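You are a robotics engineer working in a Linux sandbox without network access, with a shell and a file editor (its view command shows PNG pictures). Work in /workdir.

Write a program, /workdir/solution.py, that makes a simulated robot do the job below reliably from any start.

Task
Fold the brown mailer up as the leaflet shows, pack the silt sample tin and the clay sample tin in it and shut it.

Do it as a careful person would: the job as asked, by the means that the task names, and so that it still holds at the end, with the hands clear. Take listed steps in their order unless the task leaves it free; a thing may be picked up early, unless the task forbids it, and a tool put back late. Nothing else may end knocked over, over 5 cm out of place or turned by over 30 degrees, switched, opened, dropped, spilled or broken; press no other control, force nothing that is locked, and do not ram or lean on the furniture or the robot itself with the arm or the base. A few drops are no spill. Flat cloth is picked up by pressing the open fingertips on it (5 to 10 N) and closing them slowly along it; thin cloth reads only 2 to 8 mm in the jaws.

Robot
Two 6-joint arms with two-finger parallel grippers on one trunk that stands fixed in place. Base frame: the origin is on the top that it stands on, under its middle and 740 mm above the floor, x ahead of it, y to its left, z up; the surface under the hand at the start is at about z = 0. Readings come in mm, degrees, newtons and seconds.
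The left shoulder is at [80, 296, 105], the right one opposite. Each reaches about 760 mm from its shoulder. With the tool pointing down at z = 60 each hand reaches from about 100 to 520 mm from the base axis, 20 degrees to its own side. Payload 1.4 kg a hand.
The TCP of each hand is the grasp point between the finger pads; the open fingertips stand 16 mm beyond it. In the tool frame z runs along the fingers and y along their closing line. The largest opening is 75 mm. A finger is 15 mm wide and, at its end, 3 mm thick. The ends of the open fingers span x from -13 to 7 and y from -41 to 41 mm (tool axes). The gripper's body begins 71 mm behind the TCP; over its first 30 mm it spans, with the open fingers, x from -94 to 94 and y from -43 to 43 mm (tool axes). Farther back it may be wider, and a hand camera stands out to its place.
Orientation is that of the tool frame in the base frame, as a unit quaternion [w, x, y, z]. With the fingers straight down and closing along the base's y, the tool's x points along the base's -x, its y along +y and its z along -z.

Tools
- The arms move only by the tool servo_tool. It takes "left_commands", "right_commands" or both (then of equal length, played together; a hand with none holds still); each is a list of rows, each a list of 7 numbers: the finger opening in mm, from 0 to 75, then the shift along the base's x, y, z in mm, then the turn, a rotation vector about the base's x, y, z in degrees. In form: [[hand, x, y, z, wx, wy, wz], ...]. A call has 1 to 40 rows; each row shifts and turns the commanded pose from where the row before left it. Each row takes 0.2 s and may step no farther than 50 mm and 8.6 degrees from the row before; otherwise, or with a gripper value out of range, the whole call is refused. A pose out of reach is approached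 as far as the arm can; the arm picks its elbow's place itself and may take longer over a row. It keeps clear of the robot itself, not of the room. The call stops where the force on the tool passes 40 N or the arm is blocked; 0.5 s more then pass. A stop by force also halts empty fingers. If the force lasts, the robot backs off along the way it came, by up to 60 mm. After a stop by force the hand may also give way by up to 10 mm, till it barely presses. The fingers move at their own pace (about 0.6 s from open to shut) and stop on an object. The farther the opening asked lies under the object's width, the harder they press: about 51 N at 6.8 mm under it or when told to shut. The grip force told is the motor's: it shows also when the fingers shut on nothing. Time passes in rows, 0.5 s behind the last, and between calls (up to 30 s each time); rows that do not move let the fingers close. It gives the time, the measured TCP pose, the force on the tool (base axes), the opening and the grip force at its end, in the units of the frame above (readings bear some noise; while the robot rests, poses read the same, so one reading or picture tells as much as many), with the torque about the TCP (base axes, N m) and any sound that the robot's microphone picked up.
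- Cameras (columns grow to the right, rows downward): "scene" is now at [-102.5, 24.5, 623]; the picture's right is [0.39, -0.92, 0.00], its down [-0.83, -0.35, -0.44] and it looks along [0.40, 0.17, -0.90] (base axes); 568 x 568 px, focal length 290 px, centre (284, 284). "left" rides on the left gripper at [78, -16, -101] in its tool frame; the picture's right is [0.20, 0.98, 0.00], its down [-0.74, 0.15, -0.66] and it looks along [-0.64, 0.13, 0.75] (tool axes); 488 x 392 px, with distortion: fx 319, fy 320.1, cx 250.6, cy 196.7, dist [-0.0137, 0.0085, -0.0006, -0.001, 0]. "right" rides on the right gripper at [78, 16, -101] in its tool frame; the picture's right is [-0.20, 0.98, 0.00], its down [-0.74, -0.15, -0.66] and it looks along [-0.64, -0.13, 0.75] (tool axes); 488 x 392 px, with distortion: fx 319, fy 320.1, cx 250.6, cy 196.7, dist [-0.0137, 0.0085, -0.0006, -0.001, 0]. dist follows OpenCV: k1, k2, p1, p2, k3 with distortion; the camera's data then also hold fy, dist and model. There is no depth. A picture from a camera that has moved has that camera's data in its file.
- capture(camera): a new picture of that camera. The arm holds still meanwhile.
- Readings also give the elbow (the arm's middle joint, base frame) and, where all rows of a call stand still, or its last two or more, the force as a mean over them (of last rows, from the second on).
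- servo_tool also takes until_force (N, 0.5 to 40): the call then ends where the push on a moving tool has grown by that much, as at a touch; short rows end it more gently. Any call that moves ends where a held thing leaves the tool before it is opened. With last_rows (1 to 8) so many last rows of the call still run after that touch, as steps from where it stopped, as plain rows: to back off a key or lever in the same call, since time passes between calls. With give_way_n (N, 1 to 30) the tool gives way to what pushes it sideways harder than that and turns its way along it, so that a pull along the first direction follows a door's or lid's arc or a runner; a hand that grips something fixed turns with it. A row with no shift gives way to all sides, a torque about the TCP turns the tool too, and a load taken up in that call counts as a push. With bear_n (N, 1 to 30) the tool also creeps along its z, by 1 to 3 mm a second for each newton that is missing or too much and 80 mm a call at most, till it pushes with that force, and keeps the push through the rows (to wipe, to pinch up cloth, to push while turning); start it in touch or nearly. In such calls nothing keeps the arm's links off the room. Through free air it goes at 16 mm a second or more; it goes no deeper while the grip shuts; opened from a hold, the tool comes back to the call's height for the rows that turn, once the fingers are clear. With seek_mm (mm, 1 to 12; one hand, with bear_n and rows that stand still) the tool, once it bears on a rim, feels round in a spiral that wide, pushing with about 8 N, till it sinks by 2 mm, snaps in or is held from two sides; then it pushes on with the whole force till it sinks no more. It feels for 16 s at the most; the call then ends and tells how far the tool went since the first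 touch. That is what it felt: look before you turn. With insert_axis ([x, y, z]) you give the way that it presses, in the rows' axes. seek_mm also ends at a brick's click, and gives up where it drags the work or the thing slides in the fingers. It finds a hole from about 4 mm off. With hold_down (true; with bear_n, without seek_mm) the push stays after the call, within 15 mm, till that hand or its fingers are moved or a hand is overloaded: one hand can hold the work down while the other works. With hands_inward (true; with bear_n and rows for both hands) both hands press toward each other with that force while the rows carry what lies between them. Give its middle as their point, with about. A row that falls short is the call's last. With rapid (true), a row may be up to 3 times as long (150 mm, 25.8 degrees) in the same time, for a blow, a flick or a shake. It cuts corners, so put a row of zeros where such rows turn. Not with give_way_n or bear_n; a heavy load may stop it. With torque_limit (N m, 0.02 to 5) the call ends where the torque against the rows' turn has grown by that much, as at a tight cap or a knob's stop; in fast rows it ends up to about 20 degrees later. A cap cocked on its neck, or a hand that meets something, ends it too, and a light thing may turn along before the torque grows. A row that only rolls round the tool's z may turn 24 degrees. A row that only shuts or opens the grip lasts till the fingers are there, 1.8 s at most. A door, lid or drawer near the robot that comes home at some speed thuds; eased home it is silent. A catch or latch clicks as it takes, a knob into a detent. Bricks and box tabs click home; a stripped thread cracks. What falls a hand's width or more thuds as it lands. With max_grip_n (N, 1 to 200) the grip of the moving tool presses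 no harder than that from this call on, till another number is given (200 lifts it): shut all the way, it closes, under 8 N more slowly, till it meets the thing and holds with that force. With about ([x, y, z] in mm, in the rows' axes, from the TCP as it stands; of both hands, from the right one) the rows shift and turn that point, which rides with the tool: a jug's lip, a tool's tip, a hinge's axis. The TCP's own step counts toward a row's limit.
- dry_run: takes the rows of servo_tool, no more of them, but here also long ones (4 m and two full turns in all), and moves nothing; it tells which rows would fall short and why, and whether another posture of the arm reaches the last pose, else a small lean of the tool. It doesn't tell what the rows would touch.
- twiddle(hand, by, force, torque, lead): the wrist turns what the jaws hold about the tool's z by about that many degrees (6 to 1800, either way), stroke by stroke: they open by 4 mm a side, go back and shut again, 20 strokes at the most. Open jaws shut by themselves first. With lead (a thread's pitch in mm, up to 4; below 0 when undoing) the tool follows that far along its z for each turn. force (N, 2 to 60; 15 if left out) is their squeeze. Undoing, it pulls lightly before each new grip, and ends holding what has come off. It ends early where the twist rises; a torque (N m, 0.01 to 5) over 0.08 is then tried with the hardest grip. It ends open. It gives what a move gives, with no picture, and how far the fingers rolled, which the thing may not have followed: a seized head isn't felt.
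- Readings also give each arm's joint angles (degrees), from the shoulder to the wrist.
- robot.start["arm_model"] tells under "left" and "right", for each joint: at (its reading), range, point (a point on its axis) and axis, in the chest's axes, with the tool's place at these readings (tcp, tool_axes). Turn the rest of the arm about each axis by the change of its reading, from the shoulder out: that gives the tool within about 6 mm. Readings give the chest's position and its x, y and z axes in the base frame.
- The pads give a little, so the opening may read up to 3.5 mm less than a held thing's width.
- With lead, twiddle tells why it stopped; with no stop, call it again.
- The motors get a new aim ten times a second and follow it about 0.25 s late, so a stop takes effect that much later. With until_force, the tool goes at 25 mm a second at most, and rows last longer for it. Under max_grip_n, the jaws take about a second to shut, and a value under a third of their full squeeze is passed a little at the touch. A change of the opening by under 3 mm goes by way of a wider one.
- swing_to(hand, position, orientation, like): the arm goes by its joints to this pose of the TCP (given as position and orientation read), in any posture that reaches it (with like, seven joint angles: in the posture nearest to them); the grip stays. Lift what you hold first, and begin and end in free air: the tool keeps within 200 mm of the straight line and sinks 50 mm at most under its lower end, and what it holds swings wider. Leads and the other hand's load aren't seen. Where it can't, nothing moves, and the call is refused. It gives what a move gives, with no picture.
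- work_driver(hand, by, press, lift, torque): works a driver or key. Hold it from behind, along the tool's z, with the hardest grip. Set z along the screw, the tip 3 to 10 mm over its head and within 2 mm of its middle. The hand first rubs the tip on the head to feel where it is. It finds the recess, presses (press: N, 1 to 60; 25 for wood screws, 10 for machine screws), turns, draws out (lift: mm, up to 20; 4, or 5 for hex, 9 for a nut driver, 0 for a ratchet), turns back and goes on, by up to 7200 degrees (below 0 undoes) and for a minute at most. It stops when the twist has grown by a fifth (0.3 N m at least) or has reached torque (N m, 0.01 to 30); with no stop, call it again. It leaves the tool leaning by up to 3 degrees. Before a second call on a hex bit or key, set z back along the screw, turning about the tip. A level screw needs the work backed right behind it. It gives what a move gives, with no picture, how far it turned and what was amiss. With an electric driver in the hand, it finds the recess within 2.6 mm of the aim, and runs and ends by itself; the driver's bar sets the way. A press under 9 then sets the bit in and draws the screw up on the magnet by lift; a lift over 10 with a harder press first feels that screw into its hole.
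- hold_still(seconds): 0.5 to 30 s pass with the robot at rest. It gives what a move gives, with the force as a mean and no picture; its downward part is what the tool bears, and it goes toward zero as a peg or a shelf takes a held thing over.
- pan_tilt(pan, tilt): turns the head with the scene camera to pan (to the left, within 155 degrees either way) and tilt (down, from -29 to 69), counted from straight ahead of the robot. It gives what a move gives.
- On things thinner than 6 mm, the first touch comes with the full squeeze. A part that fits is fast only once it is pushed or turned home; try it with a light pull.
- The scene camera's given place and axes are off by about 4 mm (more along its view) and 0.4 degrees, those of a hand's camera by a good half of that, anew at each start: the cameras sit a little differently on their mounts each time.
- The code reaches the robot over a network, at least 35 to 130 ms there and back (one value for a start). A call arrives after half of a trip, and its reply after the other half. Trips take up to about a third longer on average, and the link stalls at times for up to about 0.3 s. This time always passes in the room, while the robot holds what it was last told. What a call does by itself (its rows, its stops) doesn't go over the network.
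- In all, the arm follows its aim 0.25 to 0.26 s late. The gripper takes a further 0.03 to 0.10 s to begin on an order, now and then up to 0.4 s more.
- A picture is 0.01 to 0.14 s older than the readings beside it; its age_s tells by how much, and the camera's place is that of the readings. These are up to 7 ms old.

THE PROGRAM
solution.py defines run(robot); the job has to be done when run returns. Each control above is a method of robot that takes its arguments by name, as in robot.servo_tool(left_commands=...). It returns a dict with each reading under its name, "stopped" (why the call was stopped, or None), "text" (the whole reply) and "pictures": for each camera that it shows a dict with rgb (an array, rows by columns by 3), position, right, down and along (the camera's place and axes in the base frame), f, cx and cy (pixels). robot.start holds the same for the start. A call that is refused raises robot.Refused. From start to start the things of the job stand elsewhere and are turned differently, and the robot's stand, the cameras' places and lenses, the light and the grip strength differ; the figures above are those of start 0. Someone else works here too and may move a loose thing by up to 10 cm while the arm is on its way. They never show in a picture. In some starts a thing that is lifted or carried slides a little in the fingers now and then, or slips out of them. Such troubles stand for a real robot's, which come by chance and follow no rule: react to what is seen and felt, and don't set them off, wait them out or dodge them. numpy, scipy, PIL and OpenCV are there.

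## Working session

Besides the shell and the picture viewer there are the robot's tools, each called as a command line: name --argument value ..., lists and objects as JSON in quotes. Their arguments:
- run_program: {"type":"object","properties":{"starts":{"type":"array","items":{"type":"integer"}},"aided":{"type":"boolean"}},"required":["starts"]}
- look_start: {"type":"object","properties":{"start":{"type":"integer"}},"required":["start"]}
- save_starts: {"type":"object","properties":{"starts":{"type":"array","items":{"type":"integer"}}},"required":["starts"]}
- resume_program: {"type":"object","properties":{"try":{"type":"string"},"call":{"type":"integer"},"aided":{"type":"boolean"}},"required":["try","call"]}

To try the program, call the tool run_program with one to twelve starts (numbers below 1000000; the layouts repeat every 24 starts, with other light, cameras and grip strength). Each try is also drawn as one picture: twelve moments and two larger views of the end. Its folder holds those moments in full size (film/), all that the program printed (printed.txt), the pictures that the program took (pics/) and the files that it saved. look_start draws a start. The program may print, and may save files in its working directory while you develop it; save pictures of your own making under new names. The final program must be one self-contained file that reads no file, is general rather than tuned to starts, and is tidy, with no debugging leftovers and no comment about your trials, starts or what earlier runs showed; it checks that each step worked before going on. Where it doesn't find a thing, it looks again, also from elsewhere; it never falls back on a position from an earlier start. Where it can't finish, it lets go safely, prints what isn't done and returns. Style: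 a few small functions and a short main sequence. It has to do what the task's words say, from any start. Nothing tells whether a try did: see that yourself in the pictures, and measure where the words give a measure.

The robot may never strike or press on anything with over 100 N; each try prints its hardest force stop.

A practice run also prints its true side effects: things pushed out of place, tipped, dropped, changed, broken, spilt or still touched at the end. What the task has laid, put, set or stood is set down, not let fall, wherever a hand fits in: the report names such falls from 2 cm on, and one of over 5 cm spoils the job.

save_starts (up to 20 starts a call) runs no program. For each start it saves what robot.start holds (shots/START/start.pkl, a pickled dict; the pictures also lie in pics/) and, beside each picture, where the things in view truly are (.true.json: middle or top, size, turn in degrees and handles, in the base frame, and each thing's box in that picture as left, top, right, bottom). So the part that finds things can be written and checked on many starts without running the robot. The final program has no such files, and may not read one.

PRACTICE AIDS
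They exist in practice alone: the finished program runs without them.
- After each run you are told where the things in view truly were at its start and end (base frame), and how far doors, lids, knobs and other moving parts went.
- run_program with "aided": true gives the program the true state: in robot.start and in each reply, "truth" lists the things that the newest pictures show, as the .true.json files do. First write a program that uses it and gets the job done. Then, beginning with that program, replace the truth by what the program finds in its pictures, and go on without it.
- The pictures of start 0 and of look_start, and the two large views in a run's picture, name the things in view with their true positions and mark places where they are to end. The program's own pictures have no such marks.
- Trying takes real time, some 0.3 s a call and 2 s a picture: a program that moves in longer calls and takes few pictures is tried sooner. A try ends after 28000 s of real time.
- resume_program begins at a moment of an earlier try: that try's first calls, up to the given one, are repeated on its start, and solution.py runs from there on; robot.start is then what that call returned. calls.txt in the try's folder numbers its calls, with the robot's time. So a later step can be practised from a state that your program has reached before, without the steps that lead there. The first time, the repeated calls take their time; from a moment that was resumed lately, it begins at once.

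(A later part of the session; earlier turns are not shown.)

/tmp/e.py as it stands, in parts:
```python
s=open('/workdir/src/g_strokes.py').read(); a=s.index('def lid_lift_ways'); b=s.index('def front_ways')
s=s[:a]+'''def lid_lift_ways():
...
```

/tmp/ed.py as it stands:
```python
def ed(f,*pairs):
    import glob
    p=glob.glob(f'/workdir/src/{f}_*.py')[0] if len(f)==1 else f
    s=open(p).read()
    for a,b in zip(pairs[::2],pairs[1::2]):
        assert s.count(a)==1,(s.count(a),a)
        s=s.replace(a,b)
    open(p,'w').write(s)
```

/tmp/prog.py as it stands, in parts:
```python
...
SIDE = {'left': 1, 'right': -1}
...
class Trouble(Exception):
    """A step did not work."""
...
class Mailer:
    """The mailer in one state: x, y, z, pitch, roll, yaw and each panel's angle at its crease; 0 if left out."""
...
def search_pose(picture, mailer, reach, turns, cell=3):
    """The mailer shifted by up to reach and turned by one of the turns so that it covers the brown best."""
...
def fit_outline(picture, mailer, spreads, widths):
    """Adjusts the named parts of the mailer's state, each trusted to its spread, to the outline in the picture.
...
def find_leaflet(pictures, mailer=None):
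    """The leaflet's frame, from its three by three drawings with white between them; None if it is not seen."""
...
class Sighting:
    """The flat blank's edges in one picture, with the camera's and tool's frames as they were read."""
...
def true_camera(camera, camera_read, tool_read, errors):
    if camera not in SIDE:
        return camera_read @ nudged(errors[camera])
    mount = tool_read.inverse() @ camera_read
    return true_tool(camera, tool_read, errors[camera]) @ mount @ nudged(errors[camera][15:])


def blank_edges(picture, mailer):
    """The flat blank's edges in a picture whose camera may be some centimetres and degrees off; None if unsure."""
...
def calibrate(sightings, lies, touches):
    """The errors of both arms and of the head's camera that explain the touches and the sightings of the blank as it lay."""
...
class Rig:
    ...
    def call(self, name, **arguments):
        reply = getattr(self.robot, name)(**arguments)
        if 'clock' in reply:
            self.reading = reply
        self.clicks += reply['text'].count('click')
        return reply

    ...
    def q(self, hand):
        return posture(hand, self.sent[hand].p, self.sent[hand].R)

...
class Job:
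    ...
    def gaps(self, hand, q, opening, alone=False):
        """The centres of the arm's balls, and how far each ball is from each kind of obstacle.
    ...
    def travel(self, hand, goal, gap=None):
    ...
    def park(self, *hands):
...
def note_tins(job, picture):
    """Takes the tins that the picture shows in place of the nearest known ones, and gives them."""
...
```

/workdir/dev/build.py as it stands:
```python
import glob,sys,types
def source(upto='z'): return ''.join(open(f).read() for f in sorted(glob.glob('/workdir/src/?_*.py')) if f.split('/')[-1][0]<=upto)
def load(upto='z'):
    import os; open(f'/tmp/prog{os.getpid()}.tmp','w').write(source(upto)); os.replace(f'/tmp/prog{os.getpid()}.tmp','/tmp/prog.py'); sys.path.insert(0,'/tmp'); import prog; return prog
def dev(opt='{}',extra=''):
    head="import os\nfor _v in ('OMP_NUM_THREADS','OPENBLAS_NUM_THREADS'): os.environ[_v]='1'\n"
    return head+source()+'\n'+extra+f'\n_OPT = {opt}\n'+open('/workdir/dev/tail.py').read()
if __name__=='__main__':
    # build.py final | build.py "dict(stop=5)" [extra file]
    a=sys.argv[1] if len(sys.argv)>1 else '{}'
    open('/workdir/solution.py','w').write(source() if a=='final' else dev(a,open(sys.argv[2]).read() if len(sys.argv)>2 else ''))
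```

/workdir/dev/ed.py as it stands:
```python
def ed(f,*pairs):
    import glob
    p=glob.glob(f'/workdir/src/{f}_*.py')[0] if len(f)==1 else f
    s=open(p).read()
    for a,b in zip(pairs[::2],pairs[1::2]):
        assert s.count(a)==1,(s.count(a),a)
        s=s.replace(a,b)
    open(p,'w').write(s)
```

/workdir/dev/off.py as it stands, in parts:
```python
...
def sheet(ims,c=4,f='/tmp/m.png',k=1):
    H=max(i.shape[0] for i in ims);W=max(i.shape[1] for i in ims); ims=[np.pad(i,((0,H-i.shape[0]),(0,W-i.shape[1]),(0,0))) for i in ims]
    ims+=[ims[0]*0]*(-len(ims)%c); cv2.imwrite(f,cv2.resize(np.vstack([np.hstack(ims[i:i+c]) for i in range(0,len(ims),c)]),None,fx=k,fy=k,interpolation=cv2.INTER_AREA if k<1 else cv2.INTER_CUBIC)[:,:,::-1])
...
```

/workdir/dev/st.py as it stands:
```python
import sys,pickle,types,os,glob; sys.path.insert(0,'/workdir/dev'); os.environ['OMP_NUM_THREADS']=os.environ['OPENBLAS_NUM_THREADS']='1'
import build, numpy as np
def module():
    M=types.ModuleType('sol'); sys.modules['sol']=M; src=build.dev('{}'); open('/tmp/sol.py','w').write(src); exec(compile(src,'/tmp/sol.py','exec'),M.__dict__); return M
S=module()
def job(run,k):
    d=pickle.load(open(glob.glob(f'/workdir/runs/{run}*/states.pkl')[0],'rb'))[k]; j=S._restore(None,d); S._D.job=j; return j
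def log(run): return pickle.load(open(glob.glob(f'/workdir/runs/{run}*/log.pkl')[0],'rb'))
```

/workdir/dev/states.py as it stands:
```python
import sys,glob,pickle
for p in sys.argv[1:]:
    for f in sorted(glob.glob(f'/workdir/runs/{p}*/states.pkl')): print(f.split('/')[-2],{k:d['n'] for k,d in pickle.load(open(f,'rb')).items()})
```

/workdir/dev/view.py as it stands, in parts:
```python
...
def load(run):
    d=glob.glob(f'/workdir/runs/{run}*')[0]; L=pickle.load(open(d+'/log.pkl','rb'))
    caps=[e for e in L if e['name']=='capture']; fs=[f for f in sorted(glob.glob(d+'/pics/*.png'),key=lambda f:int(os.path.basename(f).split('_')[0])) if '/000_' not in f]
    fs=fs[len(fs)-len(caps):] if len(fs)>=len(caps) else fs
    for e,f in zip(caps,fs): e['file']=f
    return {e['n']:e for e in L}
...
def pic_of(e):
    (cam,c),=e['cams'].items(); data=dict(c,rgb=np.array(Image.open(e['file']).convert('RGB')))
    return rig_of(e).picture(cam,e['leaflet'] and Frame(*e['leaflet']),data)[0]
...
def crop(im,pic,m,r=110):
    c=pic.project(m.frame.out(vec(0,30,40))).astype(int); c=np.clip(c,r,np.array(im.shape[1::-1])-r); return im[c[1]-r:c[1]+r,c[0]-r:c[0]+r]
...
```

```bash
cd /workdir/dev; python3 --version; python3 - <<'E'
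from ed import ed
ed('f', '''def survey(job):
    """Finds the leaflet, the blank and the table with the head's camera. The head turns little, as a shelf may be behind it."""
    rig = job.rig
    first = rig.robot.start['pictures']['scene']
    job.leaflet = find_leaflet([rig.picture('scene', None, first)[0]])
    note_tins(job, rig.picture('scene', job.leaflet, first)[0])
    job.park(*SIDE)
    pictures, found = [], []
    for pan in (-30, 30, 0):
        rig.call('pan_tilt', pan=pan, tilt=64)
        picture = rig.picture('scene')[0]
        mailer = search_pose(picture, Mailer({'x': 150}), 450, range(0, 360, 6))
        mailer, edges, share = fit_outline(picture, mailer, {'x': 20, 'y': 20, 'yaw': 10}, (6, 4, 3, 2))
        pictures.append(picture)
        found += [(len(edges.pixels), mailer)] if share > .5 else []
    if not found:
        raise Trouble('the blank is not seen')
    job.mailer = max(found, key=lambda f: f[0])[1]
    job.leaflet = find_leaflet(pictures, job.mailer) or job.leaflet
''', '''def find_blank(job, views):
    """Finds the blank in these views of the head's camera, and from its outline how that camera truly sits."""
    found = []
    for picture, _ in views:
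        mailer = search_pose(picture, Mailer({'x': 150}), 450, range(0, 360, 6))
        seen = [Sighting('scene', *view, None, edges, 0) for view in views if (edges := blank_edges(view[0], mailer))]
        found += [(seen, mailer)] if seen else []
    if not found:
        raise Trouble('the blank is not seen')
    seen, mailer = max(found, key=lambda f: sum(len(s.edges.pixels) for s in f[0]))
    job.rig.errors, (job.mailer,) = calibrate(seen, [mailer], [])
    for picture, read in views:
        picture.camera = true_camera('scene', read, None, job.rig.errors)


def survey(job):
    """Finds the leaflet, the blank and the table with the head's camera. The head turns little, as a shelf may be behind it."""
    rig = job.rig
    first = rig.robot.start['pictures']['scene']
    job.leaflet = find_leaflet([rig.picture('scene', None, first)[0]])
    note_tins(job, rig.picture('scene', job.leaflet, first)[0])
    job.park(*SIDE)
    views = []
    for pan in (-30, 30, 0):
        rig.call('pan_tilt', pan=pan, tilt=64)
        views.append(rig.picture('scene'))
    find_blank(job, views)
    pictures = [picture for picture, _ in views]
    job.leaflet = find_leaflet(pictures, job.mailer) or job.leaflet
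''',
"gaps = job.gaps(hand, q[good], job.rig.gap[hand])[1]", "gaps = job.gaps(hand, q[good], 75)[1]",
"""                    job.travel(hand, q)
""", """                    job.travel(hand, q, 75)
""",
"""                job.travel(hand, goal)
                note_tins(job, job.picture(hand))
""", """                job.travel(hand, goal, 75)
                for camera in ('scene', hand):
                    note_tins(job, job.picture(camera))
""")
E
cd ..; for s in 117 100 103; do echo "=== $s"; sed -n '/== 14 /,$p' runs/091_start$s/trace.txt | cut -c1-230 | sed 's/front=9. back=9. //; s/lfea=.. lbea=.. //; s/lwa=.. lri=.. lli=[0-9]* rfea=.. rbea=.. //; s/rwa=.. rri=.. rli=[0-9]* //'; done
```

```text
Python 3.13.15
=== 117
581 == 14 folding the flap and right wing
584   look 0.86 err [-2.5 -0.2 -0.4] back 93  approach<take_hold<fold_lid<persist
585  stroke take_hold<fold_lid<persist l [-41.1 -55.6  28.3] F[-0.5  1.2 -0.4] g2.5 front=90 back=85 lid=7 flap=21 rwi=-6 @224,1,-116
586  stroke carry<fold_lid<persist l [-43.6 -55.9  26.8] F[  0.6  -0.9 -15. ] g2.5 front=90 back=85 lid=7 flap=21 rwi=-6 @216,46,-87
587   look 0.82 err [-3.2  0.1  1.5] back 93  carry<fold_lid<persist
590   look 0.82 err [-3.3  0.1  1.5] back 93  approach<play_stroke<fold_lid<persist
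593  stroke play_stroke<fold_lid<persist r [111.5  43.3 171.8] F[ 1.3  0.6 -1.5] g23.9 front=90 back=83 lid=7 flap=65 rwi=-6 @218,46,-85
596   look 0.96 err [-2.5  1.   0.9] back 93  approach<play_stroke<fold_lid<persist
599   look 0.96 err [-2.5  0.8  1. ] back 93  approach<play_stroke<fold_lid<persist
602  stroke play_stroke<fold_lid<persist r [125.9  35.9 120.5] F[1.1 1.9 0.1] g44.6 front=90 back=87 lid=7 flap=64 rwi=95 @218,46,-85
608   look 0.89 err [-2.4  1.2 -0.8] back 93 {'flap': 66} check<fold_lid<persist
609   look 0.90 err [-2.3  1.2 -0.8] back 93 {'right wing': 96} check<fold_lid<persist
609 == done 14 clock 1198 cpu 3 front=90 back=87 lid=7 flap=64 rwi=95 @218,46,-85
609 == 15 folding the left wing
612   look 0.97 err [-2.7  2.2 -1.2] back 93  approach<take_hold<fold_lid<persist
613  stroke take_hold<fold_lid<persist r [ 41.9 -55.5  28.6] F[-1.9  1.4 -1. ] g2.2 front=90 back=87 lid=7 flap=64 rwi=95 @216,45,-86
614  stroke carry<fold_lid<persist r [ 41.9 -55.2  27.4] F[  1.    2.3 -16.5] g2.2 front=90 back=87 lid=7 flap=64 rwi=95 @217,-47,-94
615   look 0.98 err [-2.7  3.9 -0.8] back 93  carry<fold_lid<persist
618   look 0.98 err [-2.6  3.9 -0.7] back 93  approach<play_stroke<fold_lid<persist
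621  stroke play_stroke<fold_lid<persist l [-126.2   33.6  120.7] F[-1.2  0.6  1.4] g43.7 lid=11 flap=64 lwi=17 rwi=95 @210,-45,-90
627   look 0.77 err [-2.4  2.3  0.2] back 93 {'flap': 66} check<fold_lid<persist
628   look 0.83 err [-2.5  2.3 -0.1] back 93 {'left wing': 30} check<fold_lid<persist
628 TROUBLE Trouble('the left wing panel does not stay folded') ['fold_lid:1973', 'check:1709'] lid=7 flap=53 lwi=17 rwi=94 @211,-45,-91
629   look 0.83 err [-2.4  2.4 -0. ] back 93  withdraw<persist
632   look 0.86 err [-2.3  5.2  0.3] back 93  approach<take_hold<fold_lid<persist
633  stroke take_hold<fold_lid<persist r [ 40.6 -55.9  28.4] F[-2.1  2.3 -2.3] g2.2 lid=7 flap=53 lwi=17 rwi=94 @209,-45,-91
634  stroke carry<fold_lid<persist r [ 43.  -57.6  27.4] F[  1.3   1.  -15.3] g2.2 lid=7 flap=53 lwi=17 rwi=94 @214,-50,-93
635   look 0.88 err [-2.9  3.8 -0.9] back 93  carry<fold_lid<persist
638   look 0.88 err [-2.8  3.9 -0.8] back 93  approach<play_stroke<fold_lid<persist
641  stroke play_stroke<fold_lid<persist l [-125.4   35.1  120.5] F[-0.6 -0.6  2. ] g44.3 lid=7 flap=53 lwi=96 rwi=94 @214,-50,-94
647   look 0.93 err [-2.1  2.3  0. ] back 93 {'flap': 66} check<fold_lid<persist
648   look 0.92 err [-2.1  2.3  0. ] back 93 {'left wing': 96} check<fold_lid<persist
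648 == done 15 clock 1292 cpu 6 lid=7 flap=53 lwi=96 rwi=94 @214,-50,-94
648 == 16 shutting the lid
651   look 0.91 err [-2.1  2.3  0.1] back 93  approach<play_stroke<shut_lid<persist
655  stroke play_stroke<shut_lid<persist r [  1.8 -52.8 119.2] F[-1.6 -0.5  1.7] g59.8 lid=54 flap=47 lwi=96 rwi=94 @237,-49,-90
658   look 0.85 err [-2.3  3.3 -0.1] back 93 {'lid': 20} check<shut_lid<persist
658 TROUBLE Trouble('the lid panel does not stay folded') ['shut_lid:1980', 'check:1709'] lid=54 flap=47 lwi=96 rwi=94 @237,-49,-90
659   look 0.84 err [-2.3  3.5  0.1] back 93  withdraw<persist
662   look 0.85 err [-2.4  3.5  0.3] back 93  approach<play_stroke<shut_lid<persist
666  stroke play_stroke<shut_lid<persist r [  1.5 -52.8 116.9] F[ 0.1 -0.8  1.4] g60.1 lid=61 flap=27 lwi=96 rwi=94 @237,-49,-90
669   look 0.89 err [-8.7  2.5 -0.8] back 93 {'lid': 90} check<shut_lid<persist
669 == done 16 clock 1364 cpu 1 lid=54 flap=28 lwi=96 rwi=94 @237,-49,-90
669 == 17 putting the leaflet back
672   look 0.89 err [-8.7  2.4 -0.7] back 93  approach<play_stroke<put_leaflet_back<pe
673  stroke play_stroke<put_leaflet_back<p r [ 1.8  7.  86.5] F[-0.3 -0.8  1.1] g60.1 lid=54 flap=28 lwi=96 rwi=94 @237,-49,-90
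676   leaflet (array([ 634.8, -160.3,    0. ]), -37) true [[644.0, -167.0, 133.0], -37.0, 0]
684   leaflet (array([507.4, -51.3,   0. ]), -36) true [[513.0, -56.0, 133.0], -35.0, 0]
684 == done 17 clock 1394 cpu 2 lid=54 flap=28 lwi=96 rwi=94 @237,-49,-90
=== 100
649 == 14 folding the flap and right wing
652   look 0.99 err [-5.4 -0.3  0.9] back 85  approach<take_hold<fold_lid<persist
653  stroke take_hold<fold_lid<persist l [-40.2 -55.1  28.8] F[ 1.1  3.1 -0.2] g2.5 front=90 back=84 rwi=-4 @235,-1,-120
654  stroke carry<fold_lid<persist l [-40.3 -55.3  27.2] F[  1.1  -0.9 -15.7] g2.5 front=90 back=84 rwi=-4 @221,43,-88
655   look 0.95 err [-4.1  0.2  0.5] back 85  carry<fold_lid<persist
658   look 0.95 err [-4.8  0.   0.7] back 85  approach<play_stroke<fold_lid<persist
661  stroke play_stroke<fold_lid<persist r [112.7  44.6 172.3] F[ 0.2 -2.1 -0.2] g23.9 front=90 back=84 flap=66 rwi=-4 @224,45,-86
664   look 0.93 err [-4.6 -0.5  0.4] back 85  approach<play_stroke<fold_lid<persist
667   look 0.95 err [-4.6 -0.6  0.1] back 85  approach<play_stroke<fold_lid<persist
670  stroke play_stroke<fold_lid<persist r [125.5  35.1 119.4] F[1.1 1.  1.4] g43.8 front=90 back=87 flap=65 rwi=96 @224,45,-86
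676   look 0.95 err [-4.6 -1.1  1. ] back 85 {'flap': 66} check<fold_lid<persist
677   look 0.94 err [-4.9 -1.   1. ] back 85 {'right wing': 96} check<fold_lid<persist
677 == done 14 clock 1279 cpu 2 front=90 back=87 flap=65 rwi=96 @224,45,-86
677 == 15 folding the left wing
680   look 0.92 err [-5.  -1.6  1.3] back 85  approach<take_hold<fold_lid<persist
681  stroke take_hold<fold_lid<persist r [ 41.6 -57.   28.4] F[-2.   2.5 -3.1] g2.5 front=90 back=87 flap=65 rwi=96 @224,45,-86
682  stroke carry<fold_lid<persist r [ 43.1 -56.4  25.6] F[ -3.4   2.7 -12. ] g2.5 front=90 back=87 flap=65 rwi=96 @220,-42,-93
683   look 0.98 err [-5.1 -0.1  0.2] back 85  carry<fold_lid<persist
686   look 0.97 err [-5.4 -0.1  0.2] back 85  approach<play_stroke<fold_lid<persist
689  stroke play_stroke<fold_lid<persist l [-123.6   35.3  119.9] F[-0.5  0.2  0.6] g44.2 flap=65 lwi=97 rwi=96 @220,-42,-93
695   look 0.97 err [-4.3  0.1  0. ] back 85 {'flap': 66} check<fold_lid<persist
696   look 0.98 err [-4.1  0.1 -0. ] back 85 {'left wing': 96} check<fold_lid<persist
696 == done 15 clock 1322 cpu 1 flap=65 lwi=97 rwi=96 @220,-42,-93
696 == 16 shutting the lid
699   look 0.97 err [-4.1  0.3 -0.1] back 85  approach<play_stroke<shut_lid<persist
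703    ! stroke<play_stroke<shut_lid<persist ['stopped in row 9 (right hand): the held thing left the tool; the commanded pose is now the measured one']
704  stroke play_stroke<shut_lid<persist r [ -0.1 -55.  118.5] F[-0.6  0.7  1.6] g60.3 front=91 back=89 lid=37 flap=81 lwi=97 rwi=96 @188,-41,-94
708   look 0.89 err [-4.   0.1 -0.1] back 85 {'lid': 90} check<shut_lid<persist
708 == done 16 clock 1360 cpu 1 front=91 back=89 lid=32 flap=75 lwi=97 rwi=96 @268,-85,-97
708 == 17 putting the leaflet back
708 == done 17 clock 1360 cpu 0 front=91 back=89 lid=32 flap=75 lwi=97 rwi=96 @268,-85,-97
=== 103
619 == 14 folding the flap and right wing
622   look 0.98 err [-1.7  2.2 -0.1] back 93  approach<take_hold<fold_lid<persist
623  stroke take_hold<fold_lid<persist l [-39.9 -56.   27.4] F[ 0.1  0.5 -1.4] g2.5 rwi=-5 @212,4,-117
624  stroke carry<fold_lid<persist l [-43.1 -56.   25.6] F[ 3.3  2.3 -9.8] g2.5 rwi=-5 @213,43,-87
625   look 0.98 err [-1.1  0.9 -0. ] back 93  carry<fold_lid<persist
628   look 0.97 err [-1.  1. -0.] back 93  approach<play_stroke<fold_lid<persist
631  stroke play_stroke<fold_lid<persist r [111.9  43.6 170.5] F[ 0.7 -1.2 -0.2] g23.9 front=90 back=88 flap=66 rwi=-5 @215,44,-86
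634   look 0.95 err [-1.5  0.4  0.3] back 93  approach<play_stroke<fold_lid<persist
637  stroke play_stroke<fold_lid<persist r [125.9  34.5 121.1] F[1.7 1.  0.9] g44.1 flap=66 rwi=96 @215,44,-86
643   look 0.96 err [-1.5  1.9  0.5] back 93 {'flap': 66} check<fold_lid<persist
644   look 0.96 err [-1.4  1.9  0.5] back 93 {'right wing': 96} check<fold_lid<persist
644 == done 14 clock 1297 cpu 2 flap=66 rwi=96 @215,43,-86
644 == 15 folding the left wing
647   look 0.96 err [-1.5  2.1  0.5] back 93  approach<take_hold<fold_lid<persist
648  stroke take_hold<fold_lid<persist r [ 41.5 -56.3  28.6] F[-1.1  0.6 -0.2] g2.5 flap=66 rwi=96 @212,43,-86
649  stroke carry<fold_lid<persist r [ 41.8 -56.2  27.4] F[ -0.5  -0.6 -16. ] g2.3 flap=66 rwi=96 @214,-45,-94
650   look 0.95 err [-1.1  2.3  0.6] back 93  carry<fold_lid<persist
653   look 0.97 err [-1.1  2.4  0.7] back 93  approach<play_stroke<fold_lid<persist
656  stroke play_stroke<fold_lid<persist l [-124.9   34.   119.4] F[-1.1  1.9 -0.3] g44.1 flap=66 lwi=96 rwi=96 @214,-45,-94
662   look 0.93 err [-1.5  2.2 -0.3] back 93 {'flap': 66} check<fold_lid<persist
663   look 0.93 err [-1.6  2.1 -0.2] back 93 {'left wing': 96} check<fold_lid<persist
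663 == done 15 clock 1344 cpu 2 flap=66 lwi=96 rwi=96 @214,-45,-93
663 == 16 shutting the lid
666   look 0.93 err [-1.6  2.1 -0.3] back 93  approach<play_stroke<shut_lid<persist
670  stroke play_stroke<shut_lid<persist r [ -0.8 -55.4 119.6] F[0.8 0.2 1.3] g60.0 front=89 back=91 lid=87 flap=92 lwi=96 rwi=96 @213,-46,-94
673   look 0.95 err [-1.8  2.5 -0. ] back 93 {'lid': 90} check<shut_lid<persist
673 == done 16 clock 1380 cpu 0 front=89 back=91 lid=87 flap=92 lwi=96 rwi=96 @213,-46,-94
673 == 17 putting the leaflet back
673 == done 17 clock 1380 cpu 0 front=89 back=91 lid=87 flap=92 lwi=96 rwi=96 @213,-46,-94
```

```bash
cd /workdir/dev; cat ../src/b_things.py; cat > tt.py <<'E'
from view import *
ims=[]
for run,ns in (('091_start117',(651,658,669,684)),('091_start100',(699,708)),('091_start103',(666,673))):
    L=load(run)
    for n in ns:
        e=L[n]; pic=pic_of(e); m=Mailer(e['mailer']); im=np.array(Image.open(e['file']).convert('RGB'))
        im=cv2.resize(crop(im,pic,m,80),None,fx=2.7,fy=2.7,interpolation=cv2.INTER_CUBIC); cv2.putText(im,run[-3:]+' '+str(n),(5,20),0,.7,(255,255,0),2); ims.append(im)
sheet(ims,4)
E
python3 tt.py; ls ../runs/091_start100/film | head -20
```

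```text
# ---------------------------------------------------------------- the things' shapes

CARD = 3
TIN_RADIUS, TIN_HEIGHT = 23.5, 23
LEAFLET_LEAN = 26.8
SHEET = Frame(vec(0, 0, 0), rot(X, 90 - LEAFLET_LEAN))  # the printed face, from the middle of its foot


def cut_out():
    """The panels: parent, a point of the crease, the bearing from the crease outwards, outline."""
    def box(u0, u1, v0, v1):
        return [(u0, v0), (u1, v0), (u1, v1), (u0, v1)]
    flap = [(72, 213.6), (72, 236), (69, 250), (62, 258), (52, 262)]
    ear = [(85, 56), (130, 56), (133, 60), (133, 90), (109, 105), (85, 106.5)]
    wing = [(77, 109.5), (85, 112), (95, 119), (108, 134), (120, 152), (120, 186), (77, 205)]
    panels = {'base': (None, (0, 0), 0, box(-88.3, 88.3, -54, 54)),
              'front': ('base', (0, -54), -90, box(-85, 85, -108.5, -54)),
              'back': ('base', (0, 54), 90, box(-85, 85, 54, 108.9)),
              'lid': ('back', (0, 108.9), 90, box(-77, 77, 108.9, 213.6)),
              'flap': ('lid', (0, 213.6), 90, flap + [(-u, v) for u, v in flap[::-1]])}
    for hand, s in SIDE.items():
        for name, parent, u, outline in (
                ('front ear', 'front', 85, np.multiply(ear, [1, -1])), ('back ear', 'back', 85, ear),
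                ('wing', 'lid', 77, wing), ('wall', 'base', 88.3, box(88.3, 143.3, -54.3, 54.3)),
                ('rim', f'{hand} wall', 143.3, box(143.3, 150.2, -50.5, 50.5)),
                ('lining', f'{hand} rim', 150.2, [(150.2, -50.5), (202, -48), (202, 48), (150.2, 50.5)])):
            panels[f'{hand} {name}'] = (parent, (-s * u, 0), 90 + 90 * s, np.multiply(outline, [-s, 1]))
    return {name: (parent, vec(*crease, CARD / 2), np.cross(heading(out), Z), np.insert(vec(*outline), 2, 0, axis=1))
            for name, (parent, crease, out, outline) in panels.items()}


PANELS = cut_out()


def edge_samples(step=4):
    """Points along all the panels' edges, the edges' directions there, and the panels' numbers."""
    rows = []
    for number, (*_, outline) in enumerate(PANELS.values()):
        for a, b in zip(outline, np.roll(outline, -1, 0)):
            n = round(norm(b - a) / step)
            rows += [(*(a + (b - a) * (k + .5) / n), *((b - a) / norm(b - a)), number) for k in range(n)]
    rows = np.array(rows)
    return rows[:, :3], rows[:, 3:6], rows[:, 6].astype(int)


EDGE_POINT, EDGE_ALONG, EDGE_PANEL = edge_samples()


def pose_misses(poses, goal):
    return np.stack([poses[..., 0] - goal[0], poses[..., 1] - goal[1], wrap(poses[..., 2] - goal[2])], -1)


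class Mailer:
    """The mailer in one state: x, y, z, pitch, roll, yaw and each panel's angle at its crease; 0 if left out."""

    def __init__(self, state):
        self.state = state
        self.frame = Frame(vec(self['x'], self['y'], self['z']),
                           rot(Z, self['yaw']) @ rot(X, self['pitch']) @ rot(Y, self['roll']))
        self.pose, self.panels = vec(self['x'], self['y'], self['yaw']), {}
        for name, (parent, crease, axis, _) in PANELS.items():
            R = rot(axis, self[name])
            self.panels[name] = self.panels.get(parent, self.frame) @ Frame(crease - R @ crease, R)

    def __getitem__(self, name):
        return self.state.get(name, 0.)

    def but(self, changes):
        return Mailer({**self.state, **changes})

    def at(self, pose):
        return self.but(dict(zip(('x', 'y', 'yaw'), pose)))

    def misses(self, pose):
        return pose_misses(self.pose, pose)

    def is_near(self, pose, slack):
        return (np.abs(self.misses(pose)) < slack).all()

    def place(self, points, panels):
        """Where points of the flat blank are now."""
        frames = self.panels.values()
        return apply(np.array([f.R for f in frames])[panels], points) + np.array([f.p for f in frames])[panels]

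    def solids(self):
        """The corners of each panel's two faces."""
        return [self.panels[name].out(np.array([outline, outline + Z * CARD])) for name, (*_, outline) in PANELS.items()]

    def distance(self, points):
        return np.min([box_distance(self.panels[name].into(points), outline.min(0), outline.max(0) + Z * CARD)
                       for name, (*_, outline) in PANELS.items()], 0)


def box_distance(points, low, high):
    return norm(points - np.clip(points, low, high))


def leaflet_distance(leaflet, points):
    """From the wedge that holds the sheet and its prop."""
    local = leaflet.into(points)
    beyond = np.stack([np.abs(local[..., 0]) - 210, local[..., 1] - 193, local[..., 2] - 265,
                       SHEET.into(local)[..., 2]], -1)
    return np.where(beyond.max(-1) > 0, norm(np.maximum(beyond, 0)), beyond.max(-1))


00_0s.png
01_528s.png
02_710s.png
03_869s.png
04_967s.png
05_1055s.png
06_1144s.png
07_1198s.png
08_1248s.png
09_1293s.png
10_1323s.png
11_1361s.png
```

View /tmp/m.png

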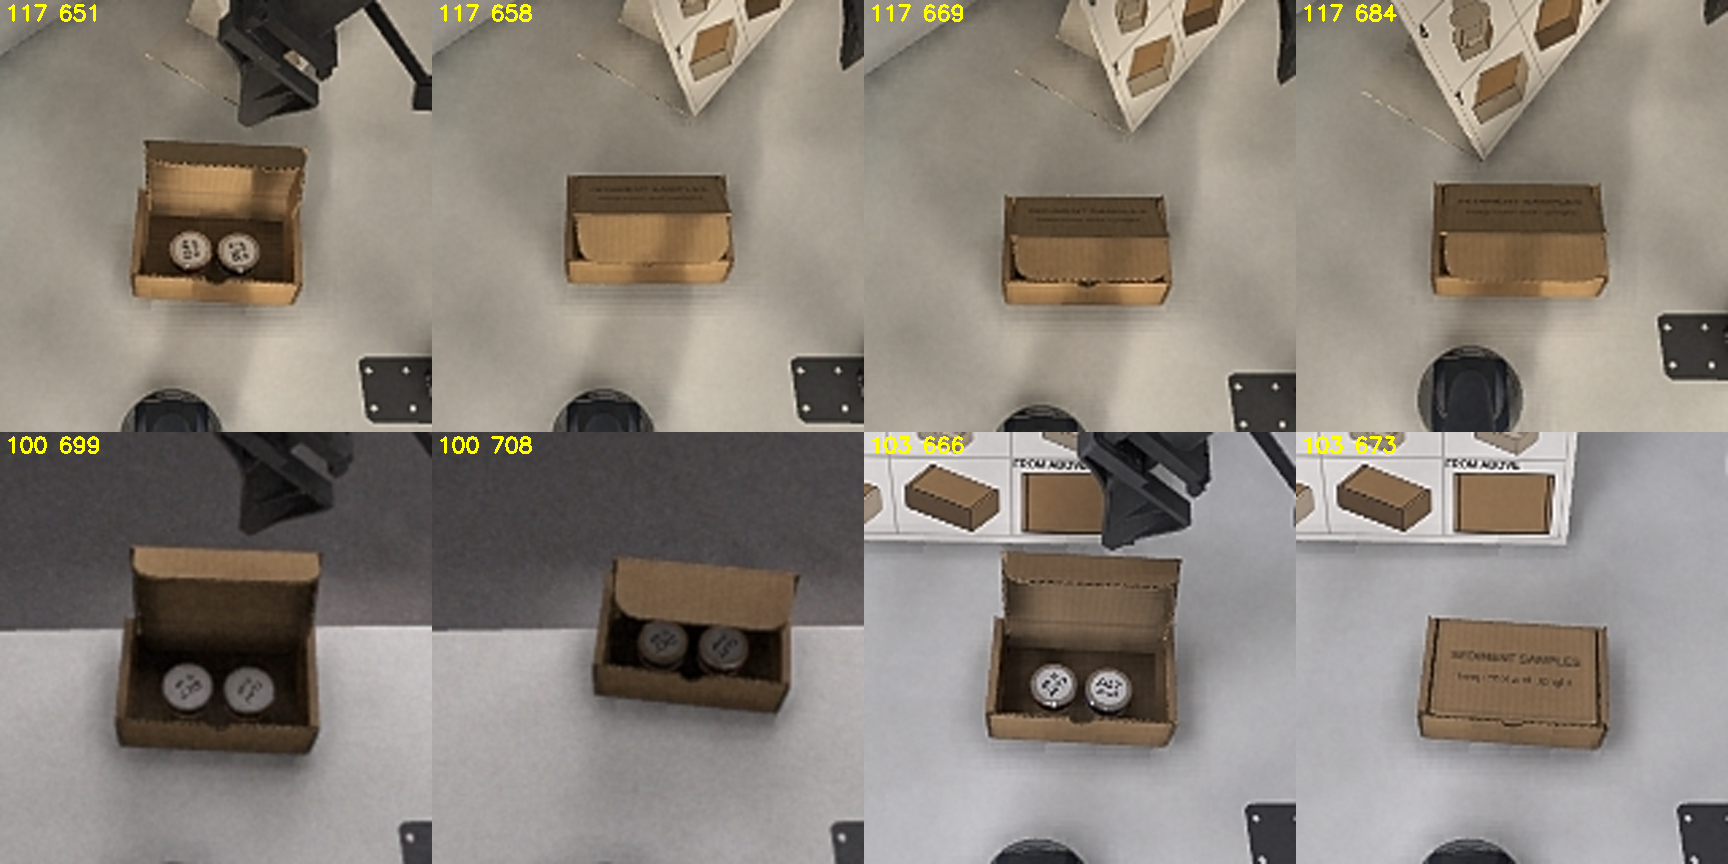

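```bash
cd /workdir; grep -nE "== done|TROUBLE|leaflet" runs/091_start117/trace.txt | cut -c1-200 | head -40; grep -n -m3 -B6 "flap=" runs/091_start117/trace.txt | cut -c1-220 | head -30
```

```text
2:0   leaflet (array([504.4, -48.3,   0. ]), -36) true [[496.0, -51.0, 133.0], -34.0, 0]
4:12   leaflet (array([504.4, -45.3,   0. ]), -36) true [[496.0, -51.0, 133.0], -34.0, 0]
8:12 == done 0 clock 15 cpu 4  @281,-305,-79
20:87 == done 1 clock 131 cpu 22  @281,-305,-79
26:102 == done 2 clock 162 cpu 1  @281,-305,-79
27:102 == 3 moving the leaflet aside
28:103   leaflet (array([492.4, -45.3,   0. ]), -36) true [[496.0, -51.0, 133.0], -34.0, 0]
29:111   leaflet (array([ 636.1, -161.4,    0. ]), -38) true [[644.0, -167.0, 133.0], -37.0, 0]
30:111 == done 3 clock 181 cpu 2  @281,-305,-80
52:173 == done 4 clock 295 cpu 17  @105,-14,-94
64:248 == done 5 clock 391 cpu 29  @105,-14,-94
79:290 == done 6 clock 485 cpu 1 back=46 rwi=29 @105,-14,-95
102:348 == done 7 clock 615 cpu 2 front=92 back=44 rfea=-32 rwi=28 @233,-26,-89
115:380 == done 8 clock 680 cpu 1 front=79 back=94 lfea=-32 lbea=-30 rfea=-32 rbea=-30 rwi=22 @163,8,-91
143:426 == done 9 clock 794 cpu 4 front=91 back=91 lfea=-32 lbea=-30 rfea=96 rbea=93 rwi=-6 @228,32,-92
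169:466 == done 10 clock 888 cpu 3 front=91 back=92 lfea=-32 lbea=96 rfea=96 rbea=92 rwi=-6 @221,-40,-89
194:508 == done 11 clock 980 cpu 4 front=90 back=85 lid=8 flap=24 lfea=96 lbea=96 rfea=90 rbea=90 rwi=-6 rwa=90 rri=80 rli=100 @232,3,-62
212:543 == done 12 clock 1068 cpu 10 front=91 back=85 lid=7 flap=21 lfea=90 lbea=90 lwa=90 lri=80 lli=99 rfea=90 rbea=90 rwi=-6 rwa=90 rri=80 rli=100 @225,1,-116
230:581 == done 13 clock 1128 cpu 3 front=91 back=85 lid=7 flap=21 lfea=90 lbea=90 lwa=90 lri=80 lli=99 rfea=90 rbea=90 rwi=-6 rwa=90 rri=80 rli=100 @225,1,-116
243:609 == done 14 clock 1198 cpu 3 front=90 back=87 lid=7 flap=64 lfea=90 lbea=90 lwa=90 lri=80 lli=99 rfea=90 rbea=90 rwi=95 rwa=90 rri=80 rli=100 @218,46,-85
253:628 TROUBLE Trouble('the left wing panel does not stay folded') ['fold_lid:1973', 'check:1709'] front=91 back=91 lid=7 flap=53 lfea=90 lbea=90 lwi=17 lwa=90 lri=80 lli=99 rfea=90 rbea=90 rwi=94 rw
263:648 == done 15 clock 1292 cpu 6 front=91 back=90 lid=7 flap=53 lfea=90 lbea=90 lwi=96 lwa=90 lri=80 lli=99 rfea=90 rbea=90 rwi=94 rwa=90 rri=80 rli=100 @214,-50,-94
268:658 TROUBLE Trouble('the lid panel does not stay folded') ['shut_lid:1980', 'check:1709'] front=91 back=91 lid=54 flap=47 lfea=90 lbea=90 lwi=96 lwa=90 lri=80 lli=99 rfea=90 rbea=90 rwi=94 rwa=90 
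273:669 == done 16 clock 1364 cpu 1 front=91 back=91 lid=54 flap=28 lfea=90 lbea=90 lwi=96 lwa=90 lri=80 lli=99 rfea=90 rbea=90 rwi=94 rwa=90 rri=80 rli=100 @237,-49,-90
274:669 == 17 putting the leaflet back
275:672   look 0.89 err [-8.7  2.4 -0.7] back 93  approach<play_stroke<put_leaflet_back<pe
276:673  stroke play_stroke<put_leaflet_back<p r [ 1.8  7.  86.5] F[-0.3 -0.8  1.1] g60.1 front=91 back=91 lid=54 flap=28 lfea=90 lbea=90 lwi=96 lwa=90 lri=80 lli=99 rfea=90 rbea=90 rwi=94 rwa=90 rri=
277:676   leaflet (array([ 634.8, -160.3,    0. ]), -37) true [[644.0, -167.0, 133.0], -37.0, 0]
278:684   leaflet (array([507.4, -51.3,   0. ]), -36) true [[513.0, -56.0, 133.0], -35.0, 0]
279:684 == done 17 clock 1394 cpu 2 front=91 back=91 lid=54 flap=28 lfea=90 lbea=90 lwi=96 lwa=90 lri=80 lli=99 rfea=90 rbea=90 rwi=94 rwa=90 rri=80 rli=100 @237,-49,-90
167-465   look 0.99 err [-2.8  2.6 -0.1] back 93 {'left back ear': 92} check<fold_ears<persist
168-466   look 0.99 err [-2.9  2.6 -0.1] back 93 {'left front ear': 90} check<fold_ears<persist
169-466 == done 10 clock 888 cpu 3 front=91 back=92 lfea=-32 lbea=96 rfea=96 rbea=92 rwi=-6 @221,-40,-89
170-466 == 11 locking the right side
171-469   look 1.00 err [-3.9  1.8 -0.2] back 93  approach<take_hold<roll_side_in<lock_sid
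172-472   look 1.00 err [-3.5  1.6 -0.1] back 93  approach<take_hold<roll_side_in<lock_sid
173:473  stroke take_hold<roll_side_in<lock_si r [ 25.8 -58.3  29.7] F[-1.8  2.6  0.2] g2.5 front=89 back=86 lid=8 flap=25 lfea=96 lbea=96 rfea=96 rbea=92 rwi=-6 @278,16,-80
174:474  stroke carry<roll_side_in<lock_side<p r [ 22.1 -54.9  29.1] F[ 0.1 -0.9 -8.9] g2.5 front=89 back=86 lid=8 flap=25 lfea=96 lbea=96 rfea=96 rbea=92 rwi=-6 @229,0,-63
175-475   look 0.99 err [-3.3  2.4 -0.4] back 93  carry<roll_side_in<lock_side<persist
176:478  stroke roll_side_in<lock_side<persist r [ 24.5 -56.4  29.3] F[-4.4  1.5 -6.3] g2.5 front=89 back=82 lid=8 flap=24 lfea=96 lbea=96 rfea=96 rbea=92 rwi=-6 rwa=32 @228,0,-63
```

```bash
cd /workdir/dev; python3 states.py 091 | cut -c1-200; python3 build.py "dict(tries=1,resume='091_start100 091_start117 091_start103',snap='scene',trace=lambda job,where:'shut_lid' in where and where.startswith('stroke'))"
```

```text
091_start100 {0: 0, 1: 12, 2: 86, 3: 101, 4: 101, 5: 205, 6: 281, 7: 349, 8: 408, 9: 440, 10: 486, 11: 526, 12: 568, 13: 610, 14: 649, 15: 677, 16: 696, 17: 708, 18: 708}
091_start101 {0: 0, 1: 12, 2: 76, 3: 148, 4: 157, 5: 236, 6: 311, 7: 379, 8: 439, 9: 472, 10: 518, 11: 558, 12: 593, 13: 629, 14: 667, 15: 692, 16: 711, 17: 722, 18: 732}
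091_start103 {0: 0, 1: 12, 2: 86, 3: 106, 4: 106, 5: 131, 6: 208, 7: 252, 8: 310, 9: 345, 10: 448, 11: 507, 12: 544, 13: 580, 14: 619, 15: 644, 16: 663, 17: 673, 18: 673}
091_start104 {0: 0, 1: 12, 2: 87, 3: 102, 4: 102, 5: 320, 6: 396, 7: 464, 8: 525, 9: 559, 10: 605, 11: 645, 12: 681, 13: 717, 14: 755, 15: 780, 16: 799, 17: 809, 18: 809}
091_start105 {0: 0, 1: 12, 2: 86}
091_start109 {0: 0, 1: 12}
091_start115 {0: 0, 1: 12, 2: 86, 3: 115, 4: 115, 5: 243, 6: 317, 7: 381, 8: 440, 9: 500, 10: 546, 11: 586, 12: 622, 13: 659, 14: 697, 15: 722, 16: 741, 17: 751, 18: 751}
091_start117 {0: 0, 1: 12, 2: 87, 3: 102, 4: 111, 5: 173, 6: 248, 7: 290, 8: 348, 9: 380, 10: 426, 11: 466, 12: 508, 13: 543, 14: 581, 15: 609, 16: 648, 17: 669, 18: 684}
091_start118 {0: 0, 1: 12, 2: 76, 3: 217, 4: 251, 5: 311, 6: 386, 7: 428, 8: 487, 9: 522, 10: 568, 11: 608, 12: 644, 13: 679, 14: 727, 15: 752, 16: 771, 17: 781, 18: 796}
091_start97 {0: 0, 1: 12, 2: 87, 3: 116, 4: 116, 5: 215, 6: 290, 7: 335, 8: 402, 9: 436, 10: 482, 11: 522, 12: 557, 13: 594, 14: 633, 15: 658, 16: 677, 17: 688, 18: 688}
091_start98 {0: 0, 1: 12, 2: 86, 3: 101, 4: 101, 5: 136, 6: 208, 7: 251, 8: 309, 9: 341, 10: 387, 11: 427, 12: 463, 13: 498, 14: 536, 15: 564, 16: 583, 17: 594, 18: 594}
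091_start99 {0: 0, 1: 12, 2: 85}
```

resume_program --try "091_start100" --call 696 --aided true

```text
start 100: the program ran to its end; ended at 1366 s after 35 calls; force stops 0; side effects: none; picture: runs/092_start100/film.png
truly, at the start (base frame, mm): brown mailer middle [158.0, 119.0, 2.0], turned 103.0 degrees; silt sample tin middle [8.0, -101.0, 12.0], turned -104.0 degrees; brown mailer inside top [154.0, 119.0, 3.0], turned 103.0 degrees; clay sample tin middle [16.0, 486.0, 12.0], turned 4.0 degrees; brown mailer right front ear middle [212.0, 243.0, 2.0], turned to -0.0 degrees (shut 90.0, open 0.0); brown mailer front wall middle [237.0, 138.0, 2.0], turned to 0.0 degrees (shut 90.0, open 0.0); brown mailer right outer wall middle [132.0, 232.0, 2.0], turned to -0.0 degrees (shut 90.0, open 0.0); brown mailer right wall top middle [125.0, 262.0, 2.0], turned to 0.0 degrees (shut 90.0, open 0.0); brown mailer right inner wall middle [118.0, 292.0, 2.0], turned to 0.0 degrees (shut 90.0, open 0.0); brown mailer left front ear middle [261.0, 32.0, 2.0], turned to -0.0 degrees (shut 90.0, open 0.0); brown mailer left inner wall middle [198.0, -53.0, 2.0], turned to 0.0 degrees (shut 90.0, open 0.0); brown mailer left wall top middle [191.0, -24.0, 2.0], turned to 0.0 degrees (shut 90.0, open 0.0); brown mailer right back ear middle [56.0, 207.0, 2.0], turned to 0.0 degrees (shut 90.0, open 0.0); brown mailer left outer wall middle [184.0, 6.0, 2.0], turned to -0.0 degrees (shut 90.0, open 0.0); brown mailer back wall middle [79.0, 101.0, 2.0], turned to -0.0 degrees (shut 90.0, open 0.0); brown mailer left back ear middle [105.0, -4.0, 2.0], turned to 0.0 degrees (shut 90.0, open 0.0)
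truly, at the end (base frame, mm): brown mailer right wall top middle [212.0, -127.0, 57.0], turned to 79.9 degrees (shut 90.0, open 0.0); brown mailer right outer wall middle [212.0, -131.0, 29.0], turned to 89.6 degrees (shut 90.0, open 0.0); brown mailer right inner wall middle [213.0, -124.0, 31.0], turned to 99.2 degrees (shut 90.0, open 0.0); brown mailer left wall top middle [225.0, 42.0, 57.0], turned to 79.3 degrees (shut 90.0, open 0.0); brown mailer lid middle [219.0, -43.0, 55.0], turned to 89.8 degrees (shut 90.0, open 0.0); brown mailer left inner wall middle [225.0, 39.0, 31.0], turned to 99.8 degrees (shut 90.0, open 0.0); brown mailer front wall middle [164.0, -38.0, 29.0], turned to 89.0 degrees (shut 90.0, open 0.0)
truly, parts that move: brown mailer right front ear turns from 90 (shut) to 0 (open) degrees: -0 at the start, -73.4 to 150.2 on the way, 89.5 at the end; brown mailer front wall turns from 90 (shut) to 0 (open) degrees: 0 at the start, -0.2 to 159.3 on the way, 89 at the end; brown mailer right outer wall turns from 90 (shut) to 0 (open) degrees: -0 at the start, -0 to 90.6 on the way, 89.6 at the end; brown mailer right wall top turns from 90 (shut) to 0 (open) degrees: 0 at the start, -0.1 to 84 on the way, 79.9 at the end; brown mailer right inner wall turns from 90 (shut) to 0 (open) degrees: 0 at the start, 0 to 110.6 on the way, 99.2 at the end; brown mailer left front ear turns from 90 (shut) to 0 (open) degrees: -0 at the start, -73.4 to 152.1 on the way, 89.5 at the end; brown mailer left inner wall turns from 90 (shut) to 0 (open) degrees: 0 at the start, 0 to 111 on the way, 99.8 at the end; brown mailer left wall top turns from 90 (shut) to 0 (open) degrees: 0 at the start, -0.9 to 83.3 on the way, 79.3 at the end
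resumed 091_start100 16 0.49
ALL OK 1365.9 front=89 back=91 lid=90 flap=144 lfea=90 lbea=89 lwi=97 lwa=90 lri=79 lli=100 rfea=90 rbea=89 rwi=96 rwa=90 rri=80 rli=99 @218,-41,-94
```

```bash
cd /workdir; F='s/lfea=.. lbea=.. //; s/lwa=.. lri=.. lli=[0-9]* rfea=.. rbea=.. //; s/rwa=.. rri=.. rli=[0-9]* //'; cut -c1-260 runs/092_start100/trace.txt | sed "$F"; sed -n '697,710p' runs/091_start100/calls.txt | cut -c1-200; cd dev; python3 - <<'E'
from st import *
L=log('091_start100')
for e in L:
    if 697<=e['n']<=708:
        t=e['known']; print(e['n'],e['name'],e['where'][:30],e['state']['clock'],e['state']['right_position'],e['state']['right_finger_gap'],e['state']['right_grip_force'],t['brown mailer']['centre'],t['brown mailer']['yaw'],t['brown mailer']['tilt'],[t[k]['now'] for k in ('lid','tuck flap','left lid wing','right lid wing')])
E
```

```text
696 == 16 shutting the lid
699   look 0.97 err [-4.1  0.2  0.1] back 85  approach<play_stroke<shut_lid<persist
701     way [ -0.   55.9 173. ] r [  0.7  55.3 173.5] F[-0.6 -0.3 -0.5] g50.5 front=91 back=91 flap=66 lwi=97 rwi=96 @220,-42,-93
703     way [ -0.   36.  157.9] r [  0.7  31.9 157.7] F[-0.5 -1.6 -6. ] g45.5 front=91 back=91 lid=11 flap=92 lwi=97 rwi=96 @220,-42,-93
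705     way [ -0.   23.2 143.1] r [  1.7  18.9 142.9] F[ 0.4 -0.6 -4.6] g36.7 front=91 back=91 lid=6 flap=115 lwi=97 rwi=96 @220,-42,-93
707     way [ -0.   13.3 131.2] r [  0.6  12.1 133.3] F[-0.2 -1.8 -4.6] g24.1 front=91 back=91 lid=16 flap=135 lwi=97 rwi=96 @220,-42,-93
709     way [ -0.   -0.7 118.8] r [ -0.1  -0.1 120.1] F[ 0.3 -0.5 -4.8] g26.0 front=91 back=91 lid=27 flap=139 lwi=97 rwi=96 @219,-42,-94
711     way [ -0.  -15.  102.6] r [ -1.2 -13.1 104.5] F[ 0.4 -2.3 -3.4] g23.0 front=91 back=91 lid=27 flap=144 lwi=97 rwi=96 @218,-41,-94
713     way [  0.  -22.6  87. ] r [ -1.8 -21.7  88.5] F[-0.1  1.4 -4.4] g24.1 front=91 back=91 lid=56 flap=144 lwi=97 rwi=96 @218,-41,-94
715     way [ -0.  -26.2  71.5] r [ -2.8 -26.8  71.9] F[-1.7 -0.1 -2.4] g24.4 front=91 back=91 lid=70 flap=144 lwi=97 rwi=96 @218,-41,-94
717     way [  0.  -40.5  67.6] r [ -0.8 -39.8  68.4] F[-1.9 -1.8 -0.5] g45.1 front=91 back=91 lid=70 flap=144 lwi=97 rwi=96 @218,-41,-94
719     way [  0.  -50.4  63.3] r [  0.1 -49.3  64.9] F[-0.6 -0.6 -0.3] g60.2 front=90 back=91 lid=72 flap=144 lwi=97 rwi=96 @218,-41,-94
721     way [  0.  -54.1  57.5] r [  0.1 -53.7  58.3] F[-2.4 -1.  -0.9] g60.2 front=90 back=91 lid=80 flap=144 lwi=97 rwi=96 @218,-41,-94
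724     way [ -0.  -55.7  46.6] r [  0.3 -54.9  46. ] F[ 1.3  2.2 -7.7] g60.2 front=89 back=91 lid=91 flap=144 lwi=97 rwi=96 @218,-41,-94
726     way [  0.  -55.7  58.1] r [  1.  -55.4  57.6] F[0.3 0.3 1.2] g60.1 front=89 back=91 lid=90 flap=144 lwi=97 rwi=96 @218,-41,-94
728     way [  0.  -55.7 120.1] r [  1.1 -56.  118.6] F[-0.2 -0.4  1.7] g60.1 front=89 back=91 lid=90 flap=144 lwi=97 rwi=96 @218,-41,-94
728  stroke play_stroke<shut_lid<persist r [  1.1 -56.  118.6] F[-0.2 -0.4  1.7] g60.1 front=89 back=91 lid=90 flap=144 lwi=97 rwi=96 @218,-41,-94
731   look 0.95 err [-3.8 -1.6  0.1] back 85 {'lid': 90} check<shut_lid<persist
731 == done 16 clock 1366 cpu 1 front=89 back=91 lid=90 flap=144 lwi=97 rwi=96 @218,-41,-94
731 == 17 putting the leaflet back
731 == done 17 clock 1366 cpu 0 front=89 back=91 lid=90 flap=144 lwi=97 rwi=96 @218,-41,-94
697 1323.1 s dry_run
698 1325.7 s servo_tool
699 1325.7 s capture
700 1335.0 s servo_tool
701 1338.3 s servo_tool
702 1353.8 s hold_still
703 1356.3 s servo_tool
704 1357.0 s servo_tool
705 1357.2 s dry_run
706 1359.7 s servo_tool
707 1360.5 s swing_to
708 1360.5 s capture
697 dry_run first_blocked<travel<reach<app 1322.5 [309.8, -246.9, 228.4] 40.5 0.1 [220.0, -42.0, 2.0] -93.0 0 [-1.3, 65.2, 97.3, 95.8]
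698 servo_tool travel<reach<approach<play_str 1325.7 [280.1, -58.8, 226.5] 50.5 0.0 [220.0, -42.0, 2.0] -93.0 0 [-1.3, 65.2, 97.3, 95.8]
699 capture picture<picture<look<approach< 1325.7 [280.1, -58.8, 226.5] 50.5 0.0 [220.0, -42.0, 2.0] -93.0 0 [-1.3, 65.2, 97.3, 95.8]
700 servo_tool stroke<play_stroke<shut_lid<pe 1335.0 [167.6, -31.4, 83.8] 42.8 2.0 [214.0, -43.0, 2.0] -94.0 0 [66.1, 118.3, 97.2, 95.8]
701 servo_tool stroke<play_stroke<shut_lid<pe 1338.3 [180.0, -34.3, 84.1] 66.5 51.1 [214.0, -43.0, 8.0] -94.0 7 [70.2, 82.9, 97.2, 95.7]
702 hold_still stroke<play_stroke<shut_lid<pe 1353.8 [184.2, -34.0, 83.8] 65.9 34.1 [220.0, -43.0, 7.0] -94.0 6 [68.9, 84.2, 97.1, 95.7]
703 servo_tool stroke<play_stroke<shut_lid<pe 1356.3 [157.2, -29.3, 129.6] 60.3 0.1 [188.0, -41.0, 2.0] -94.0 0 [37.8, 81.8, 97.1, 95.7]
704 servo_tool stroke<play_stroke<shut_lid<pe 1357.0 [155.9, -28.5, 137.4] 60.3 0.1 [188.0, -41.0, 2.0] -94.0 0 [37.4, 81.2, 97.1, 95.7]
705 dry_run first_blocked<travel<park<shut 1357.0 [155.9, -28.5, 137.4] 60.3 0.1 [188.0, -41.0, 2.0] -94.0 0 [37.4, 81.2, 97.1, 95.7]
706 servo_tool travel<park<shut_lid<persist 1359.7 [312.3, -246.3, 228.3] 60.3 0.0 [268.0, -85.0, 2.0] -97.0 0 [32.0, 75.1, 97.1, 95.6]
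707 swing_to realign<park<shut_lid<persist 1360.5 [311.6, -246.5, 228.4] 60.3 0.1 [268.0, -85.0, 2.0] -97.0 0 [32.0, 75.1, 97.1, 95.6]
708 capture picture<picture<look<check<shu 1360.5 [311.6, -246.5, 228.4] 60.3 0.1 [268.0, -85.0, 2.0] -97.0 0 [32.0, 75.1, 97.1, 95.6]
```

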